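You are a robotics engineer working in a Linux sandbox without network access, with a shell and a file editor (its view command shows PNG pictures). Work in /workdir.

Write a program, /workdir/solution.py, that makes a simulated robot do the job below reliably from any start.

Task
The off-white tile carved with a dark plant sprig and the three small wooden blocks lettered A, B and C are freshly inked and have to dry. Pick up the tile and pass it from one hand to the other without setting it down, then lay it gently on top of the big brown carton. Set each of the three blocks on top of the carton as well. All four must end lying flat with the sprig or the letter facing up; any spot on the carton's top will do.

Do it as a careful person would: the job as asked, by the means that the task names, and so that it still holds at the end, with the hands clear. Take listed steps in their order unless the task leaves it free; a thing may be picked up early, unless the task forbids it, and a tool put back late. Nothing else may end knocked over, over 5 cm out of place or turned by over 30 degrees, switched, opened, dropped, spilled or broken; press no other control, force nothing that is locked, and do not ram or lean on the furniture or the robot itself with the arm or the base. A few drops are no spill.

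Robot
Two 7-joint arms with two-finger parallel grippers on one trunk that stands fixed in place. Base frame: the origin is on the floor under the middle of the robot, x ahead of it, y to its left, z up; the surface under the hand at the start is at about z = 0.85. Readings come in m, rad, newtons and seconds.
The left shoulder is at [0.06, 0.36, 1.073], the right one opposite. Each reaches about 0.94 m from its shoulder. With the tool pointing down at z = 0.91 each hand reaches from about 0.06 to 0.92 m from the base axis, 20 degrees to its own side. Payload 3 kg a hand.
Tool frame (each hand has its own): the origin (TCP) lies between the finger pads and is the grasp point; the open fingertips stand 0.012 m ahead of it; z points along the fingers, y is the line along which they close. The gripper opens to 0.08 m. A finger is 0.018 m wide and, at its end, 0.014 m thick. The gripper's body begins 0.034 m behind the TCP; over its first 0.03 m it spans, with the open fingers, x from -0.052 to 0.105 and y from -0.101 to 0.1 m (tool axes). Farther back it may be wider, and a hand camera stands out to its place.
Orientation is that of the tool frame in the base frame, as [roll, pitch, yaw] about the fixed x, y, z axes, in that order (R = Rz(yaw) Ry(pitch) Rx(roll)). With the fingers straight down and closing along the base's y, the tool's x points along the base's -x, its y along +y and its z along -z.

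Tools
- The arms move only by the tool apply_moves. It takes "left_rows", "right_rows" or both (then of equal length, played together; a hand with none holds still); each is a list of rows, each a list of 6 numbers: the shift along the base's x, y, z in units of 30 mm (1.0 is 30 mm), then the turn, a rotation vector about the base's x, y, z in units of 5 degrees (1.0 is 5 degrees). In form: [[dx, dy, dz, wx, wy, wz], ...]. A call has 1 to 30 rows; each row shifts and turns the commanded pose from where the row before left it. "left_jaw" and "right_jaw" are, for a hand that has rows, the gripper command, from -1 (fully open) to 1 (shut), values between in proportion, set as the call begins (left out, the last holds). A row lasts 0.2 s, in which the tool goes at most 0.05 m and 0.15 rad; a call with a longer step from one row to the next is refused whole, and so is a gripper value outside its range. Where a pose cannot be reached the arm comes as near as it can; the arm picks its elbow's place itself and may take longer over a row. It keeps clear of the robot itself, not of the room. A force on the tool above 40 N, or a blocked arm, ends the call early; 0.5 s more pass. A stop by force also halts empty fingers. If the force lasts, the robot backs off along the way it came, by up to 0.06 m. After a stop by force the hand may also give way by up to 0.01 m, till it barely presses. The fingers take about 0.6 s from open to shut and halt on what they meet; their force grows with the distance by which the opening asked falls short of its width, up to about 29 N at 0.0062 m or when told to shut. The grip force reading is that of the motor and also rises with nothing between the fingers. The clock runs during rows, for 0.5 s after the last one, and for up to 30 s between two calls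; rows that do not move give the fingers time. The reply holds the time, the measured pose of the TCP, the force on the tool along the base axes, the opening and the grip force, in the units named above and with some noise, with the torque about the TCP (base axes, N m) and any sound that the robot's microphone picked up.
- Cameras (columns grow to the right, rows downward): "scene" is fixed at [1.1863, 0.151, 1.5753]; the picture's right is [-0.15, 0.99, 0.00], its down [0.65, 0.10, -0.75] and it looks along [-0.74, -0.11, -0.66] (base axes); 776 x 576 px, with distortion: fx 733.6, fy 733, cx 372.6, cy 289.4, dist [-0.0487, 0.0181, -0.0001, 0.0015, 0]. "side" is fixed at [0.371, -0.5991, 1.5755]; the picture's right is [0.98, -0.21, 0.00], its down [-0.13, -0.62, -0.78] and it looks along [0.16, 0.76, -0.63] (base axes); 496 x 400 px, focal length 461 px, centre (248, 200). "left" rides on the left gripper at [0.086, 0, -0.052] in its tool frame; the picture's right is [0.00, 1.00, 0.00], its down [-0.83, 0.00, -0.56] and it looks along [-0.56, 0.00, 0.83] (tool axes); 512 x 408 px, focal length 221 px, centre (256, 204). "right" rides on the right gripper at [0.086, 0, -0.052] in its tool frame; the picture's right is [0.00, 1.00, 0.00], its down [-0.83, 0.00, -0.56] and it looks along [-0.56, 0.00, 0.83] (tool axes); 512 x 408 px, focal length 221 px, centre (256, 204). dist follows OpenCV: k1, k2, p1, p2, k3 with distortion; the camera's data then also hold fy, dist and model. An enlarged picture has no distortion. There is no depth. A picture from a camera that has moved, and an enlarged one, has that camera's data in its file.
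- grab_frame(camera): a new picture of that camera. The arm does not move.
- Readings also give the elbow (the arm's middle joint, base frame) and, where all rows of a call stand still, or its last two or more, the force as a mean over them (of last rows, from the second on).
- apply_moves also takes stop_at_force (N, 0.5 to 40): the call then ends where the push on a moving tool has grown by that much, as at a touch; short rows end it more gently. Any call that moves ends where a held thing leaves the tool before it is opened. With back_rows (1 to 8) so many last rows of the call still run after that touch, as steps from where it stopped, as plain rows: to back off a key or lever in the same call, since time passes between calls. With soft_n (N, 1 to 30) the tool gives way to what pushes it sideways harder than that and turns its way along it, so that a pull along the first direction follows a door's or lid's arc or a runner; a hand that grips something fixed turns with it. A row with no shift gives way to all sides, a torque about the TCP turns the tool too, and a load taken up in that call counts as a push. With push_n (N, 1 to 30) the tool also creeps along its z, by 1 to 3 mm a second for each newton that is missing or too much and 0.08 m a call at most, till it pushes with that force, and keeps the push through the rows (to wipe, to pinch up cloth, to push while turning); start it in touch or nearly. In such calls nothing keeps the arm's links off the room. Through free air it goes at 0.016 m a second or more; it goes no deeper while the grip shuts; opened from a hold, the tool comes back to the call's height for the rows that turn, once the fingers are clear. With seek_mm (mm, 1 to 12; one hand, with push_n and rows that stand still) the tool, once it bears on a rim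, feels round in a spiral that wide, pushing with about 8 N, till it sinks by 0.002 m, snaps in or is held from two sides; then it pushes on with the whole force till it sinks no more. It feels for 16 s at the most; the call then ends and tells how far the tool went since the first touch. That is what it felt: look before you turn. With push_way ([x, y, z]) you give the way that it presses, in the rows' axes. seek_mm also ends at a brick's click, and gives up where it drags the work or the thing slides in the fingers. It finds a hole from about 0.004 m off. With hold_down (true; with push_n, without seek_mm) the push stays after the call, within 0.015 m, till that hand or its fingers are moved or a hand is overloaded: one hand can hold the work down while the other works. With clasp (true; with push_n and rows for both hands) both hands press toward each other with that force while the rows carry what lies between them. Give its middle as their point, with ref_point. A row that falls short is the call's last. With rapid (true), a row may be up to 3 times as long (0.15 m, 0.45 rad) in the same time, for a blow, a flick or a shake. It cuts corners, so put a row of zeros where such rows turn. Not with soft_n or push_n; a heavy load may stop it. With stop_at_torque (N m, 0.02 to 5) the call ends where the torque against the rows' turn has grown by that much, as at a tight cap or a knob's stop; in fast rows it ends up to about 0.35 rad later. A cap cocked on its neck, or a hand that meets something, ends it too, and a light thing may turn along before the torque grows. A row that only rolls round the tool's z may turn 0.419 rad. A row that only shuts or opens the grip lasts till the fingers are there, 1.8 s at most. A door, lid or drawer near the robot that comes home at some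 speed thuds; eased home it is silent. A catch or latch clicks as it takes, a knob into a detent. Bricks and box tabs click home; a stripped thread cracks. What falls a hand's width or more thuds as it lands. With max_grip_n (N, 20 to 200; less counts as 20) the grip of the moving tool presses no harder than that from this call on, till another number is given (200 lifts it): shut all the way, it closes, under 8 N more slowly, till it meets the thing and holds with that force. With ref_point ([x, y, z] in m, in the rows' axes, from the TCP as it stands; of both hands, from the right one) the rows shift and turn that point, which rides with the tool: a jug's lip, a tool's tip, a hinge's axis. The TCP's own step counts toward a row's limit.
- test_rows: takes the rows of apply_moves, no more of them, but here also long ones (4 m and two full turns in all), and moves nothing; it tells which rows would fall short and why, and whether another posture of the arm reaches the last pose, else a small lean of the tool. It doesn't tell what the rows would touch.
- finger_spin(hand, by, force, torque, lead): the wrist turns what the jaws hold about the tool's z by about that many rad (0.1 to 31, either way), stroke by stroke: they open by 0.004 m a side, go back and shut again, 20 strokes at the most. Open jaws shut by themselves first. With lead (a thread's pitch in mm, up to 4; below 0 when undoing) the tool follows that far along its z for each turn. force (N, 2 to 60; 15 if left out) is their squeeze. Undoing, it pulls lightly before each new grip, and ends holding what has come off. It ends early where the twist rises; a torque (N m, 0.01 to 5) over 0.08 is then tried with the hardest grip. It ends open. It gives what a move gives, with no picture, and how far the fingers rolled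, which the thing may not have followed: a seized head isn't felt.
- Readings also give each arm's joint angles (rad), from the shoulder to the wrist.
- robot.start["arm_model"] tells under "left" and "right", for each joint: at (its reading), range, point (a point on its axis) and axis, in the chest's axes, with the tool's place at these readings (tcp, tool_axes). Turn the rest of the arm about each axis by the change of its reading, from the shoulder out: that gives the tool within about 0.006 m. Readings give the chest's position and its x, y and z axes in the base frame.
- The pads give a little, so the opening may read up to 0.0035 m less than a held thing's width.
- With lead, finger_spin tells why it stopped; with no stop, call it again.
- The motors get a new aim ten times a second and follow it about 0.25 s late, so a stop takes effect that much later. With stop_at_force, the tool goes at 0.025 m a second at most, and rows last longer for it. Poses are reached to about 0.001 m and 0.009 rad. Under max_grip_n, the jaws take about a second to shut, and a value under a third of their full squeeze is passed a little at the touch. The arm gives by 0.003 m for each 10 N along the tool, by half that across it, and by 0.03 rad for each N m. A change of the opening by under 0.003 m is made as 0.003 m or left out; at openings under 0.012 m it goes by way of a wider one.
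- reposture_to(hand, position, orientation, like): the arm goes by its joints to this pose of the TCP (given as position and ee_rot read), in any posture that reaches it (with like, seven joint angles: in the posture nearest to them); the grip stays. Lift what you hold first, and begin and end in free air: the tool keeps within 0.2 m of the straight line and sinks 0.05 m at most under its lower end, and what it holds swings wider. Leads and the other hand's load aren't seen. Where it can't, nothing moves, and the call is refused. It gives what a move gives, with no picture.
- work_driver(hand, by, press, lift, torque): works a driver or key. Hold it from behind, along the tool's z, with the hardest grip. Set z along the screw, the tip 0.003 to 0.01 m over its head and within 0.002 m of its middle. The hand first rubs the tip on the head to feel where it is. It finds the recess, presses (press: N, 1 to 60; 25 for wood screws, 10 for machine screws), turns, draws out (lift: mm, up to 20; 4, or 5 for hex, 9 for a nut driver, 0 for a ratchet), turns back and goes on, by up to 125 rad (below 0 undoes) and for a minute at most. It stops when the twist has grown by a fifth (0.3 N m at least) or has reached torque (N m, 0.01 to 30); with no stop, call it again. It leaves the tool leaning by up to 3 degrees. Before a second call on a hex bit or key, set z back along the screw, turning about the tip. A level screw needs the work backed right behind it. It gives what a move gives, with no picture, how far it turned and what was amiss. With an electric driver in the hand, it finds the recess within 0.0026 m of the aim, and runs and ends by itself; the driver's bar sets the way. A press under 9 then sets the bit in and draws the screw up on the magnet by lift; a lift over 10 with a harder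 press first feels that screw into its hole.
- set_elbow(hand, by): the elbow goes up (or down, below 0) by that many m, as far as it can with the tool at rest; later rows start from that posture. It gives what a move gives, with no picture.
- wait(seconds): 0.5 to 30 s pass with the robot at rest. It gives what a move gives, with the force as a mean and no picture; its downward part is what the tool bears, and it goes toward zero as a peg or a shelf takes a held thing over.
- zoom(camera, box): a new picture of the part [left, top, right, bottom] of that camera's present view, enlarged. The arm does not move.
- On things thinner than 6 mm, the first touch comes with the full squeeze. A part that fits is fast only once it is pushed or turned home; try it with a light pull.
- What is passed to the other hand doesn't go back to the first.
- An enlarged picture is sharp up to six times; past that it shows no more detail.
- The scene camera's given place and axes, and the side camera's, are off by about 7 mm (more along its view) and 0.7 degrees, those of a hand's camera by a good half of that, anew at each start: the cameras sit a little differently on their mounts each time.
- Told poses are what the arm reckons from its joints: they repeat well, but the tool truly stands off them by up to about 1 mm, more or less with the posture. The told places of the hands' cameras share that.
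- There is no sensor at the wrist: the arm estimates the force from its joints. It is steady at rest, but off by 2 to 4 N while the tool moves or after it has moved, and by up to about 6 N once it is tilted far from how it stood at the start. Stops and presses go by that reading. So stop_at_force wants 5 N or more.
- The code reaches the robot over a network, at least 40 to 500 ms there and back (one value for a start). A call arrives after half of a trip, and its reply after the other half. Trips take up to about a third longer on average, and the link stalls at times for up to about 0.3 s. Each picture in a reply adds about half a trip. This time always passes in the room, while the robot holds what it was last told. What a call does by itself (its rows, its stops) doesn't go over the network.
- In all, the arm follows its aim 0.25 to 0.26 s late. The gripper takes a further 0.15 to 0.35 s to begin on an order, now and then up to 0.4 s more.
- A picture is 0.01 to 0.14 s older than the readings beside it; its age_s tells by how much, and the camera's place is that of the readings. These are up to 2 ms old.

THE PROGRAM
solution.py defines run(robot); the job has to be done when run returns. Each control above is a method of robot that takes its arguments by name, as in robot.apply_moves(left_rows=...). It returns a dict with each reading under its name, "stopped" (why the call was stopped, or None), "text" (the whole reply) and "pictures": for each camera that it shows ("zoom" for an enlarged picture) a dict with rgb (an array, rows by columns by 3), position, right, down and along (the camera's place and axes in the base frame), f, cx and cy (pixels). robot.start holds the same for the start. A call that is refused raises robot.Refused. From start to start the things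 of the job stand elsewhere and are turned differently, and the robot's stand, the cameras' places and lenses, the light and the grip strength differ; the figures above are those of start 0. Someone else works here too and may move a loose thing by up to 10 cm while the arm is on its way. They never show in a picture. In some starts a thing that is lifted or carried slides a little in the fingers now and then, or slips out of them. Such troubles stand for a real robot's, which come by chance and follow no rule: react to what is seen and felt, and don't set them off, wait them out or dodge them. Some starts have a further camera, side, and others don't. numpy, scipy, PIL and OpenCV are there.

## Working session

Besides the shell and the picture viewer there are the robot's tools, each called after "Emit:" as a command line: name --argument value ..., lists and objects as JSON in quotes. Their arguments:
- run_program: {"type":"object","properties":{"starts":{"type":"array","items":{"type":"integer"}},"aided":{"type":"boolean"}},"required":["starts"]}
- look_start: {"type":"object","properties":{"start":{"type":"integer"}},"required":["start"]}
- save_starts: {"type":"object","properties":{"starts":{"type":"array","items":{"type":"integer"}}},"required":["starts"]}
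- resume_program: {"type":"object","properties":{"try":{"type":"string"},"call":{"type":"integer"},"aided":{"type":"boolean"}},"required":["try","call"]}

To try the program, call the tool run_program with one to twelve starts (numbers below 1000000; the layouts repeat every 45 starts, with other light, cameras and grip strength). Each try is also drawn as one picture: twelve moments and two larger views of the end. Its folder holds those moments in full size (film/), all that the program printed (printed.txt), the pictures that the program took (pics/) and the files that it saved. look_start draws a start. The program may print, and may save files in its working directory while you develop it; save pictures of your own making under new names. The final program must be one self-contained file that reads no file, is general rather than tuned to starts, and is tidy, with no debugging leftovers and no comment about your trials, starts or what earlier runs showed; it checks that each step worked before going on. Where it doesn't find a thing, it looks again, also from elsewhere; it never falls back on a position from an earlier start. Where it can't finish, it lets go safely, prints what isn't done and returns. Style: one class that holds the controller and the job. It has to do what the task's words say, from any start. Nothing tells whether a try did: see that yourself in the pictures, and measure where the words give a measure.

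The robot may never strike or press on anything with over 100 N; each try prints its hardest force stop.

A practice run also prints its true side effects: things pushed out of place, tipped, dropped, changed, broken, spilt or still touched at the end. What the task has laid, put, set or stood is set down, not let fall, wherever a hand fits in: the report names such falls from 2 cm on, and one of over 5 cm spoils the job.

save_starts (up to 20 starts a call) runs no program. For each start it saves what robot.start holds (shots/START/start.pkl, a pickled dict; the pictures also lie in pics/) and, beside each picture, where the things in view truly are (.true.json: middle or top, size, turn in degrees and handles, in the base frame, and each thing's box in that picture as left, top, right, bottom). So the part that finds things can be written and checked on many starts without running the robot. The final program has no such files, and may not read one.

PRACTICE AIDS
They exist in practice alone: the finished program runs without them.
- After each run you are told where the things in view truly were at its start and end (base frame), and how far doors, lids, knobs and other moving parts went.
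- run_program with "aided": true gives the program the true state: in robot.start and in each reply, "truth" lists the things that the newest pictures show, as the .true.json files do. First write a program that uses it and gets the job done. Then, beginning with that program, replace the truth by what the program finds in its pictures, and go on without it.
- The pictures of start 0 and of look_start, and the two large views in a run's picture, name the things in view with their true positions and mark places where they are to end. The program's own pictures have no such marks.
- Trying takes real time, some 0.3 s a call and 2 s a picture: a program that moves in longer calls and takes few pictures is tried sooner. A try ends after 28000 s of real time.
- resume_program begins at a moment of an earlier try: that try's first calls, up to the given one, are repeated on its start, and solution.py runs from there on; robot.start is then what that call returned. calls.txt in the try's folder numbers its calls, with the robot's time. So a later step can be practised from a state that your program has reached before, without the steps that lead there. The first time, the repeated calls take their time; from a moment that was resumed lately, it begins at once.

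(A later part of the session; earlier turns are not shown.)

View /workdir/dev/o.png

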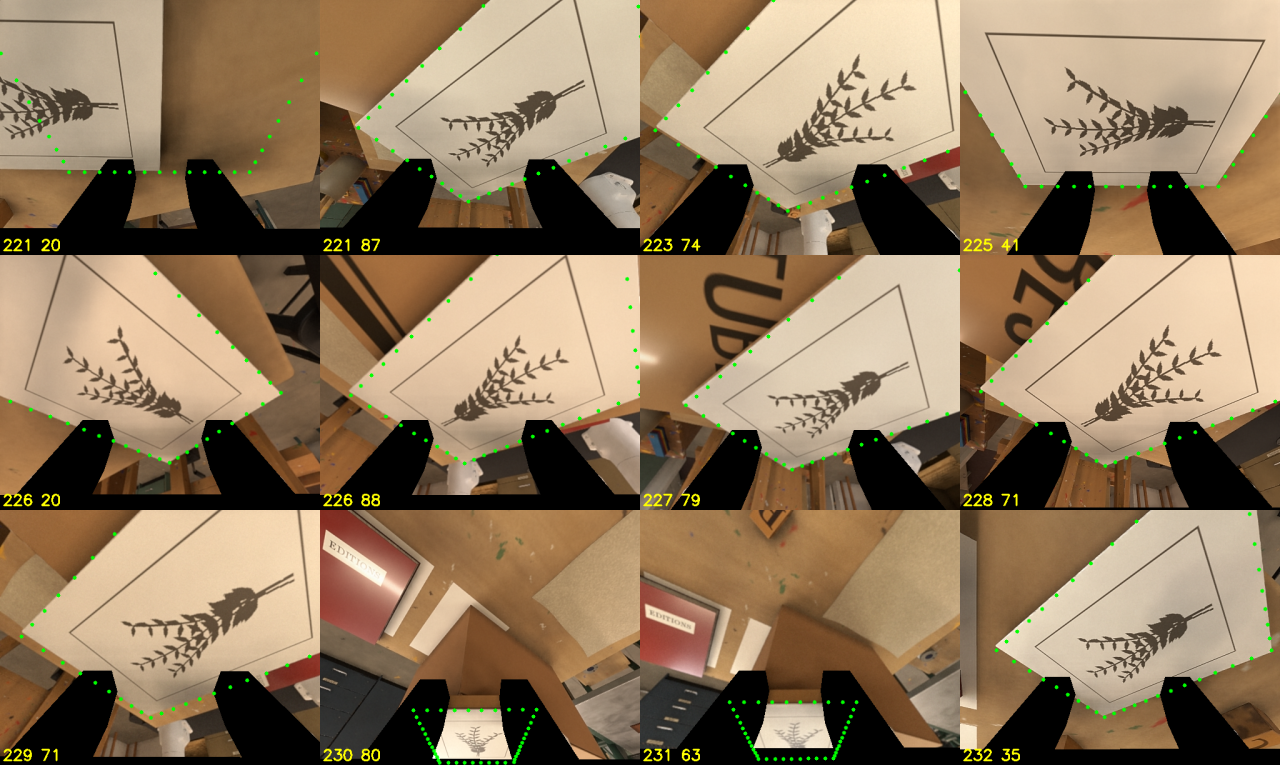

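```bash
cd /workdir/dev; wc job.py; sed -n 1,520p job.py
```

```text
 1521  9510 80772 job.py
"""Pass the inked tile from hand to hand, then set it and three type blocks on the carton.

The tile is wider than the jaws open, so the left hand slides it partly over the table's edge,
where the right hand can pinch its blank end. The left hand takes it by the other end, lays it on
the carton's rim and pushes it in. The blocks are gripped by their sides.

Poses are 4 x 4 matrices in the base frame, mostly in batches. Angles are in degrees.
"""
from collections import namedtuple

import cv2
import numpy as np
from numpy.linalg import inv, norm
from scipy.optimize import minimize
from scipy.spatial.distance import cdist
from scipy.spatial.transform import Rotation

Box = namedtuple("Box", "pose size")
View = namedtuple("View", "rgb pose focal centre")
Plan = namedtuple("Plan", "cost choice posture route steps joints")
Grasp = namedtuple("Grasp", "hand name plan opening hold")

OTHER = {"left": "right", "right": "left"}
BLOCKS = ("A", "B", "C")
ITEMS = ("tile", *BLOCKS)
SIZES = {"table": np.array([0.66, 0.6, 0.85]), "carton": np.array([0.24, 0.28, 0.2]),
         "book": np.array([0.15, 0.21, 0.018]), "tile": np.array([0.09, 0.12, 0.012]),
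         **dict.fromkeys(BLOCKS, np.array([0.034, 0.05, 0.023]))}
TABLE_TOP = SIZES["table"][2]
CARTON_TOP = TABLE_TOP + SIZES["carton"][2]

# The prints as pen strokes, in mm from the middle of the face: width, then x, y of each point.
PRINTS = {
    "tile": [(0.8, -32.5, -43.4, 32.5, -43.4, 32.5, 43.4, -32.5, 43.4, -32.5, -43.4),
             (2, 1, -39, 1, -25), (14, 1.3, -20, 0, -8), (4, -1, -5, -1.3, 32),
             (4, -3, -8, -15.5, 19), (4, 3, -8, 19, 19)],
    "A": [(6, -0.6, 11, -8, -10.5), (2.6, 2.4, 12.5, 11.9, -12.3), (2.2, -3, -3.6, 8, -3.6),
          (1.8, -13.3, -12.5, -3, -12.5), (1.8, 7.3, -12.5, 13.8, -12.5)],
    "B": [(6.8, 7.2, 11.3, 7.2, -10.8), (2, 13.3, 13.7, -4, 13.7), (2, 13.3, -13.1, -5, -13.1),
          (2, 4, 1.1, -5, 1.1), (6.6, -6.3, 10.5, -7.6, 8, -6.3, 5.3),
          (6.8, -8, -2.6, -9.9, -6, -8, -9.8)],
    "C": [(6.6, 7.6, 8, 9.9, 2.5, 9.9, -2.5, 7.6, -7.6),
          (2.2, -10.1, 7, -10.1, 11.7, -2, 13.1, 4, 12.3, 8, 9),
          (2.2, -10.3, -6, -9.8, -11.3, -2, -12.6, 4, -11.8, 8, -8.5)],
}
LIKENESS = {"tile": 0.78, **dict.fromkeys(BLOCKS, 0.86)}
OUTLINE_FIT = 0.5

# Tool orientations: fingers down, and fingers ahead with one jaw above the other.
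DOWN = np.diag([-1.0, 1, -1, 1])
LEVEL = np.array([[0.0, 0, 1, 0], [-1, 0, 0, 0], [0, -1, 0, 0], [0, 0, 0, 1]])
LENS = (0.086, 0, -0.052)
# Where the lens goes for an overview (x, y, z, yaw, tilt); the last place is the hand's rest.
LOOKOUTS = {"right": [(0.50, -0.24, 1.42, 0, 10), (0.36, -0.34, 1.42, 15, 0)],
            "left": [(0.55, 0.17, 1.27, 0, 25), (0.40, 0.21, 1.30, 0, 20), (0.28, 0.38, 1.40, 0, 10)]}

# The hand and one shut finger as balls in the tool frame: x, y, z, radius.
PALM = np.array([(0, y, z, 0.03) for y in (-0.074, -0.037, 0, 0.037, 0.074) for z in (-0.062, -0.08)]
                + [(-0.03, 0, -0.058, 0.026), (0.082, 0, -0.057, 0.028), (0.045, 0, -0.075, 0.02),
                   (0, 0, -0.12, 0.048), (-0.045, 0, -0.125, 0.04), (0, 0, -0.17, 0.048),
                   (0, 0, -0.235, 0.052)])
FINGER = np.array([(-0.003, 0.007, 0.004, 0.008), (0.003, 0.007, 0.004, 0.008),
                   (0, 0.011, -0.011, 0.011), (0, 0.014, -0.028, 0.013)])
TIPS = ((-0.009, 0, 0.012), (0.009, 0, 0.012))
# For each joint, in radians: how widely other postures are tried, and the most it turns in one stage.
SCATTER = np.array([0.8, 0.5, 0.8, 0.4, 1.2, 0.5, 1.2])
STAGE = np.array([0.6, 0.6, 0.6, 0.6, 0.9, 0.9, 2.0])
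PINCH_OPENING = 0.044
HOVER = 0.08
INLAND = 0.12  # how far from the table's edges a block is best handled
LEANS = np.array([0, 15, -15, 30, -25, 40, -35, 50])
PATIENCE = 16


# ---------------------------------------------------------------- geometry

def frame(x=0, y=0, z=0, yaw=0, pitch=0):
    """Poses from shifts and angles; the arguments broadcast."""
    x, y, z, yaw, pitch = np.broadcast_arrays(x, y, z, yaw, pitch)
    turns = Rotation.from_euler("ZY", np.c_[yaw.ravel(), pitch.ravel()], degrees=True)
    poses = np.tile(np.eye(4), x.shape + (1, 1))
    poses[..., :3, :3] = turns.as_matrix().reshape(x.shape + (3, 3))
    poses[..., :3, 3] = np.stack([x, y, z], -1)
    return poses


def choices(*values):
    """Every combination of the values, as one flat array for each argument."""
    return [grid.ravel() for grid in np.meshgrid(*values, indexing="ij")]


def sequence(*poses):
    """Batches of poses joined into a batch of paths."""
    return np.stack(np.broadcast_arrays(*poses), -3)


def place(poses):
    return poses[..., :3, 3]


def heading(poses):
    return np.degrees(np.arctan2(poses[..., 1, 0], poses[..., 0, 0]))


def apply(poses, points):
    return np.asarray(points) @ poses[..., :3, :3].swapaxes(-1, -2) + place(poses)[..., None, :]


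def turn_between(start, goal):
    turns = goal[..., :3, :3] @ start[..., :3, :3].swapaxes(-1, -2)
    return Rotation.from_matrix(turns.reshape(-1, 3, 3)).as_rotvec().reshape(turns.shape[:-1])


def span(start, goal, lever=0.3):
    """The length of a move, in which a turn counts as the arc of a lever."""
    return np.maximum(norm(place(goal) - place(start), axis=-1),
                      lever * norm(turn_between(start, goal), axis=-1))


def between(start, goal, count):
    """Evenly spaced poses on the way from one batch of poses to another, ending at the goal."""
    turn = turn_between(start, goal)
    for share in np.arange(1, count + 1) / count:
        poses = start + share * (goal - start)
        poses[:, :3, :3] = Rotation.from_rotvec(share * turn).as_matrix() @ start[:, :3, :3]
        yield poses


def top(box):
    return box.pose @ frame(z=box.size[2] / 2)


def face_turns():
    """The turns of a box that bring each of its six faces to the top."""
    return frame(yaw=[0, 0, 0, 0, 90, 90], pitch=[0, 90, 180, -90, 90, -90])


def upright(box):
    """The same box, with its axes renamed so that z is the one that points up."""
    turn = max(face_turns(), key=lambda turn: (box.pose @ turn)[2, 2])
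    return Box(box.pose @ turn, np.abs(box.size @ turn[:3, :3]))


def faces_up(box):
    return box.pose[2, 2] > 0.9


def gap(points, box, axes=3):
    """Distance of points from a box, negative inside it; with two axes, as seen from above."""
    beyond = (np.abs((points - place(box.pose)) @ box.pose[:3, :3]) - box.size / 2)[..., :axes]
    return norm(np.maximum(beyond, 0), axis=-1) + np.minimum(beyond.max(-1), 0)


def hidden(points, eyes, box):
    """Whether a box stands between points and the eyes that look at them."""
    start, end = (np.subtract(p, place(box.pose)) @ box.pose[:3, :3] for p in (points, eyes))
    shares = np.array([(side * box.size / 2 - start) / (end - start + 1e-9) for side in (1, -1)])
    return shares.min(0).max(-1).clip(0, 1) < shares.max(0).min(-1).clip(0, 1)


def rim(size, spacing, inset=0.0):
    """Frames along the edges of a box's top, in the box's frame, with x pointing inward."""
    sides = []
    for side in range(4):
        depth, half = size[side % 2] / 2, size[1 - side % 2] / 2 - inset
        along = np.linspace(-half, half, round(2 * half / spacing) + 1)
        sides.append(frame(yaw=90 * side) @ frame(-depth, along, size[2] / 2))
    return np.concatenate(sides)


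def hull(size):
    """Points along the upper and lower edges of a box, in its frame."""
    points = place(rim(size, 0.03))
    return np.vstack([points, -points])


def footprint_gaps(poses, size, boxes):
    """How far a thing at each of the poses is from each of the boxes, as seen from above."""
    points = apply(poses, np.vstack([place(rim(size, 0.025)), np.zeros(3)]))
    return np.stack([gap(points, box, 2).min(-1) for box in boxes], -1)


def spots_on(box, spacing, inset):
    """A grid of x and y on a box's top, in the box's frame."""
    return choices(*(np.linspace(-half, half, round(2 * half / spacing) + 1)
                     for half in box.size[:2] / 2 - inset))


def pinches(tiles, ways, skews=0):
    """Level tool poses at the rim of each tile, aimed at its middle along some ways, or skew to that."""
    to_rim = 1 / np.abs(frame(yaw=ways)[:, :2, 0] / SIZES["tile"][:2] * 2).max(1)
    inward = frame(-np.minimum(to_rim - 0.009, 0.056), yaw=skews)
    return tiles[..., None, :, :] @ frame(yaw=ways) @ inward @ LEVEL


def settings(hold, size):
    """For each lean, the tool pose that sets a held block on the origin, how far the block then
    has to tip to lie flat, and whether its print will face up (1), aside (0) or down (-1)."""
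    tools = frame(pitch=LEANS) @ DOWN
    blocks = tools @ hold
    rises = blocks[:, 2, :3]
    tools = frame(z=np.abs(rises) @ size / 2) @ frame(*-place(blocks).T) @ tools
    return tools, np.degrees(np.arccos(np.abs(rises).max(1).clip(0, 1))), np.rint(rises[:, 2])


def setting_costs(hold, size):
    _, tipping, facing = settings(hold, size)
    return np.where(tipping < 17, 0.1 * tipping + 3 * (1 - facing), np.inf)


def pushers(tiles, goals):
    """Tool poses in the tile's frame, and openings, for two fingers to push tiles to their goals.

    The fingers bear on one side if the way is nearly square to it, or else astride a corner.
    """
    half, ways = SIZES["tile"][:2] / 2, place(inv(tiles) @ goals)[:, :2]
    signs = np.sign(ways) * (np.abs(ways) > 0.14 * norm(ways, axis=1, keepdims=True))
    astride = signs.all(1)
    middles = -signs * half / (1 + astride[:, None])
    yaw = np.degrees(np.arctan2(signs[:, 1] * half[0], signs[:, 0] * half[1]))
    return frame(*middles.T, 0.009, yaw) @ frame(-0.009), np.where(astride, norm(half), PINCH_OPENING)


def cheapest(plans):
    return min(plans, key=lambda plan: plan.cost)


def with_lens_at(x, y, z, yaw, tilt):
    return frame(x, y, z, yaw, tilt) @ DOWN @ inv(frame(*LENS))


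# ---------------------------------------------------------------- arm model

def chain(model, joints):
    """Tool poses, and a point on each joint's axis with that axis, for a batch of joint angles."""
    turns = ((joints - model["at"])[..., None] * model["axis"]).reshape(-1, 3)
    turns = Rotation.from_rotvec(turns).as_matrix().reshape(-1, 7, 3, 3)
    turn, shift, points, axes = np.tile(np.eye(3), (len(joints), 1, 1)), 0, [], []
    for i, (point, axis) in enumerate(zip(model["point"], model["axis"])):
        points.append(turn @ point + shift)
        axes.append(turn @ axis)
        turn = turn @ turns[:, i]
        shift = points[-1] - turn @ point
    tool = np.tile(np.eye(4), (len(joints), 1, 1))
    tool[:, :3, :3], tool[:, :3, 3] = turn @ model["tool_axes"].T, turn @ model["tcp"] + shift
    return tool, np.stack(points, 1), np.stack(axes, 1)


def solve(model, joints, goals):
    """The least change of the joints that brings the tool to goals close by."""
    for _ in range(4):
        tool, points, axes = chain(model, joints)
        twist = np.cross(tool[:, :3, :3], goals[:, :3, :3], axis=1).sum(2) / 2
        error = np.c_[place(goals) - place(tool), 0.3 * twist]
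        effect = np.concatenate([np.cross(axes, place(tool)[:, None] - points), 0.3 * axes], 2)
        pull = np.linalg.solve(effect.swapaxes(1, 2) @ effect + 1e-4 * np.eye(6), error[..., None])
        joints = np.clip(joints + (effect @ pull)[..., 0], *model["range"].T)
    return joints, norm(error, axis=1)


def postures_at(model, seeds, tools):
    """Joint angles for tool poses, each found by starting from a seed, and their errors."""
    for poses in between(chain(model, seeds)[0], tools, 12):
        seeds, error = solve(model, seeds, poses)
    return seeds, error


def slack_of(model, joints):
    """How far the joints are from the ends of their ranges, and the elbow from stretching."""
    return np.minimum(np.abs(joints[..., None] - model["range"]).min((1, 2)), joints[:, 3] - 0.47)


def outstretch(model, tools):
    """The way from the shoulder to the wrist."""
    return apply(tools, [[0, 0, -0.21]])[..., 0, :] - model["point"][1]


def stretch(model, tools):
    """The least share of its length that the arm needs for tool poses."""
    arm = outstretch(model, tools)
    along = (arm * tools[..., :3, 2]).sum(-1)
    return np.hypot(np.sqrt((arm ** 2).sum(-1) - along ** 2) - 0.088, along) / 0.72


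def aloft(model, tools):
    """The tool poses raised above the carton's top, and drawn in as far as that height demands."""
    height = CARTON_TOP + 0.08 + 0.05 * np.abs(tools[:, 2, 1])
    tools = frame(z=np.maximum(height - place(tools)[:, 2], 0)) @ tools
    arm = outstretch(model, tools)
    allowed = np.sqrt(np.maximum(0.74 ** 2 - arm[:, 2] ** 2, 0.1))
    return frame(*arm[:, :2].T * np.minimum(allowed / norm(arm[:, :2], axis=1) - 1, 0)) @ tools


def arm_balls(model, joints, opening, cargo=np.zeros((0, 3))):
    """Centres and radii of balls that cover the arm, from the shoulder to the fingers and their cargo."""
    tool, points, axes = chain(model, joints)
    shoulder, elbow, wrist = points[:, 1], points[:, 3], points[:, 4]
    fore = axes[:, 4] * np.sign(((wrist - elbow) * axes[:, 4]).sum(1))[:, None]
    arm = [(shoulder + 0.055 * axes[:, 1], 0.07), (shoulder - 0.055 * axes[:, 1], 0.07),
           (shoulder + 0.75 * (points[:, 2] - shoulder), 0.065), (elbow + 0.055 * axes[:, 3], 0.065),
           (elbow - 0.055 * axes[:, 3], 0.065), (wrist - 0.31 * fore, 0.062),
           (wrist - 0.23 * fore, 0.06), (wrist - 0.15 * fore + 0.05 * axes[:, 5], 0.05),
           (wrist - 0.075 * fore + 0.08 * axes[:, 5], 0.045), (wrist + 0.07 * axes[:, 5], 0.06),
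           (wrist, 0.058)]
    finger = FINGER[:, :3] + np.reshape(opening, (-1, 1, 1)) * [0, 0.5, 0]
    centres = [np.stack([centre for centre, _ in arm], 1), apply(tool, PALM[:, :3]),
               apply(tool, finger), apply(tool, finger * [1, -1, 1]), apply(tool, cargo)]
    radii = np.r_[[radius for _, radius in arm], PALM[:, 3], FINGER[:, 3], FINGER[:, 3], np.zeros(len(cargo))]
    return np.concatenate(centres, 1), radii


# ---------------------------------------------------------------- vision

def pixels(view, points):
    local = (points - place(view.pose)) @ view.pose[:3, :3]
    return view.focal * local[..., :2] / np.maximum(local[..., 2:], 1e-3) + view.centre


def shades(view, at):
    """The colours at a grid of pixel places; NaN where the view has none."""
    return cv2.remap(view.rgb, at.astype(np.float32), None, cv2.INTER_LINEAR, borderValue=(np.nan,) * 3)


def sample(view, points):
    return shades(view, pixels(view, points))


def lattice(middle, reach, step):
    """A level square grid of points, with x along its columns and y along its rows."""
    ticks = np.arange(-round(reach / step), round(reach / step) + 1) * step
    x, y = np.meshgrid(ticks, ticks)
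    return middle + np.stack([x, y, 0 * x], -1)


def colour(rgb):
    return np.log(rgb + 12)


def warmth(rgb):
    return colour(rgb[..., :1]) - colour(rgb[..., 2:])


def redness(rgb):
    return colour(rgb[..., :1]) - colour(rgb[..., 1:2])


def best_of(finds):
    return max(finds, key=lambda find: find[-1])


def polish(misfit, box, stride):
    """The box, shifted and turned a little to where it fits best, and its misfit there."""
    def moved(by):
        return Box(box.pose @ frame(by[0], by[1], yaw=np.degrees(2 * by[2] / box.size[0])), box.size)

    options = dict(initial_simplex=np.eye(4, 3, -1) * stride, xatol=1e-4, fatol=1e-3)
    best = minimize(lambda by: misfit(moved(by)), np.zeros(3), method="Nelder-Mead", options=options)
    return moved(best.x), best.fun


def find_mount(view, tool, opening):
    """How far a hand's camera sits off its told place, from the seams of the finger pads."""
    run = np.linspace(0.002, 0.013, 8)[:, None]
    seam = np.vstack([run * [0, 0, 1], run * [-1, 0, 0]]) + [0.008, 0.01 + opening / 2, -0.0047]
    to_white = np.repeat([[0, 0.0007, 0], [0, 0, -0.001]], len(run), 0)
    points = np.vstack([(seam + way * to_white) * [1, side, 1] for way in (1, -1) for side in (1, -1)])
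    offset = np.zeros(3)
    for step in (0.001, 0.0002):
        trials = offset + np.stack(choices(*[np.arange(-14, 15) * step] * 3), 1)
        white, pad = np.split(colour(sample(view, apply(tool, points - trials[:, None])))[..., 2], 2, 1)
        offset = trials[np.nanargmax(np.tanh(white - pad).mean(1))]
    return offset


def drawing(name, step, blur):
    """The face of an item as a square picture, 1 where it is blank and 0 where it is inked."""
    side, fine = 2 * round(SIZES[name][1] / 2 / step) + 1, 9
    scale = fine * 0.001 / step
    canvas = np.ones((side * fine, side * fine), np.float32)
    for width, *stroke in PRINTS[name]:
        points = np.rint(np.reshape(stroke, (-1, 2)) * scale + side * fine // 2).astype(np.int32)
        cv2.polylines(canvas, [points], False, 0, max(1, round(width * scale) - 1))
    canvas = cv2.resize(canvas, (side, side), interpolation=cv2.INTER_AREA)
    return cv2.GaussianBlur(canvas, (0, 0), blur / step)


def softened(view, point, blur):
    """The view blurred by at least so many metres around a point, and the blur that it then has."""
    pixel = norm(point - place(view.pose)) / view.focal
    if blur < 0.9 * pixel:
        return view, 0.8 * pixel
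    return view._replace(rgb=cv2.GaussianBlur(view.rgb, (0, 0), np.sqrt((blur / pixel) ** 2 - 0.64))), blur


def fit_print(view, name, guess, expected=False):
    """The item close to a guess, and how like its print the view is there.

    Where the item is expected, glare across its face is allowed for and less of it has to show.
    """
    glare, enough = (2, 0.55) if expected else (0, 0.7)
    step = guess.size[0] / 36
    view, blur = softened(view, place(guess.pose), 0.85 * step)
    face = drawing(name, step, blur)
    grid = lattice(0, len(face) // 2 * step, step)
    inside = np.all(np.abs(grid[..., :2]) < guess.size[:2] / 2 - max(0.002, 2 * blur), -1)
    points = grid[inside] + [0, 0, guess.size[2] / 2]
    x, y, _ = points.T / step
    trends = np.transpose([x ** i * y ** j for i in range(glare + 1) for j in range(glare + 1 - i)])

    def misfit(box):
        shade = sample(view, apply(box.pose, points)[None])[0, :, :2].sum(1)
        seen = np.isfinite(shade)
        if seen.mean() < enough:
            return 0.0
        basis, both = trends[seen], np.c_[shade, face[inside]][seen]
        spread = np.cov((both - basis @ np.linalg.solve(basis.T @ basis, basis.T @ both)).T)
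        return -spread[0, 1] / np.sqrt((spread[0, 0] + 20) * spread[1, 1])

    box, unlikeness = polish(misfit, guess, 2 * step)
    return box, -unlikeness


def find_print(view, name, middle, reach, expected=False):
    """The item whose print faces up around middle and at its height, and the likeness."""
    size = SIZES[name]
    step = 0.004 if name == "tile" else 0.002
    grid = lattice(middle, reach + size[1] / 2, step)
    shade = sample(softened(view, middle, step / 2)[0], grid)[..., :2].sum(-1)
    if np.isnan(shade).all():
        return None, 0.0
    shade = np.nan_to_num(shade - np.nanmedian(shade))
    face = drawing(name, step, 0.7 * step)
    half = len(face) // 2
    disc = (norm(lattice(0, half, 1), axis=2) <= size[0] / 2 / step - 0.3).astype(np.float32)
    variance = cv2.filter2D(shade ** 2, -1, disc) - cv2.filter2D(shade, -1, disc) ** 2 / disc.sum()
    yaws, matches = np.arange(0.0, 360, 12), []
    for yaw in yaws:
        kernel = cv2.warpAffine(face, cv2.getRotationMatrix2D((half, half), -yaw, 1), face.shape)
        kernel = (kernel - kernel[disc > 0].mean()) * disc
        matches.append(cv2.filter2D(shade, -1, kernel / norm(kernel)))
    score = np.max(matches, 0) / np.sqrt(np.maximum(variance, 0) + 60 * disc.sum())
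    found = []
    for _ in range(3):
        row, column = np.unravel_index(score.argmax(), score.shape)
        yaw = yaws[np.argmax([match[row, column] for match in matches])]
        guess = Box(frame(*grid[row, column], yaw) @ frame(z=-size[2] / 2), size)
        found.append(fit_print(view, name, guess, expected))
        cv2.circle(score, (int(column), int(row)), len(face) // 3, -1, -1)
    return best_of(found)


def outline_fits(views, poses, size, screen, blur):
    """How well the edges of a box, at each of the poses, lie on edges in the views."""
    edges = np.array([np.roll((0, a, b), axis) for axis in range(3) for a in (-1, 1) for b in (-1, 1)])
    points = (edges + (edges == 0) * np.linspace(-0.7, 0.7, 5)[:, None, None]) * size / 2
    world, into_box = apply(poses, points.reshape(-1, 3)).reshape(-1, *points.shape), inv(poses)
    total, weight = 0, 20
    for view in views:
        eye, at = place(view.pose), pixels(view, world)
        run = at[:, -1] - at[:, 0]
        length = norm(run, axis=-1)
        width = np.maximum(blur * view.focal / norm(place(poses) - eye, axis=1), 1)
        across = run[..., ::-1] * [1, -1] * (width[:, None] / (length + 1e-6))[..., None]
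        one, other = (shades(view, (at + side * across[:, None]).reshape(len(poses), -1, 2)) for side in (1, -1))
        steps = (colour(one) - colour(other)).reshape(world.shape)
        fits = (steps.mean(1) ** 2).sum(-1) / ((steps ** 2).sum(-1).mean(1) + 0.12 ** 2)
        length *= (apply(into_box, [eye]) * edges > size / 2).any(-1) & np.isfinite(fits)
        length *= ~hidden(world[:, 2], eye, screen)
        total, weight = total + (np.nan_to_num(fits) * length).sum(1), weight + length.sum(1)
    return total / weight


def find_outline(views, size, spots, screen, yaws):
    """The box that fits the views' edges best while it stands on one of the spots, and how well."""
    trials = frame(*(spots + [0, 0, size[2] / 2]).T, np.reshape(yaws, (-1, 1))).reshape(-1, 4, 4)
    nudges = frame(*choices((-0.001, 0, 0.001), (-0.001, 0, 0.001), 0, np.array([-0.15, 0, 0.15]) / size.max()))
    for blur, keep in ((0.003, 150), (0.0015, 20), (0.001, 1)):
        parts = np.array_split(trials, len(trials) // 3000 + 1)
        fits = np.concatenate([outline_fits(views, poses, size, screen, blur) for poses in parts])
        best = trials[np.argsort(-fits)[:keep]]
        trials = (best[:, None] @ nudges).reshape(-1, 4, 4)
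    box, misfit = polish(lambda trial: -outline_fits(views, trial.pose[None], size, screen, 0)[0],
                         Box(best[0], size), 0.001)
    return box, -misfit


def find_plain(views, name, spots, screen):
    """An item's shape, lying on any face on one of the spots, and how well it fits the views."""
    turns, stride = ([0], 6) if name == "tile" else ([0, 1, 4], 12)
    sizes = [np.abs(SIZES[name] @ turn[:3, :3]) for turn in face_turns()[turns]]
    return best_of(find_outline(views, size, spots, screen, np.arange(0, 180, stride)) for size in sizes)


def ways_to_lie(shape, name):
    """The poses of an item that give it a shape, with its print not facing up."""
    poses = (shape.pose @ frame(yaw=[0, 90, 180, -90])[:, None] @ inv(face_turns()[1:])).reshape(-1, 4, 4)
    return [Box(pose, SIZES[name]) for pose in poses
            if np.allclose(np.abs(shape.pose[:3, :3].T @ pose[:3, :3]) @ SIZES[name], shape.size)]


def letter_evidence(views, name, box):
    """How much the views speak for (positive) or against an item's print being where a box has it."""
    sights = [place(inv(top(box)) @ view.pose) for view in views]
    likeness = [fit_print(view, name, box, expected=True)[1] for view, sight in zip(views, sights) if sight[2] > 0.3 * norm(sight)]
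    return max(likeness) - 0.7 if likeness else 0.0


def unprinted(view):
    """The view without its thin dark marks, which would pass for edges."""
    rgb = cv2.morphologyEx(np.nan_to_num(view.rgb), cv2.MORPH_CLOSE, np.ones((9, 9)))
    return view._replace(rgb=rgb + 0 * view.rgb)


def find_box(views, size, middle, reach, step, feature, bears=()):
    """The box whose top, around middle and at its height, fits the views' edges, and how well.

    The points that it bears have to lie over it.
    """
    views = [unprinted(view) for view in views]
    radius = np.hypot(*size[:2]) / 2
```

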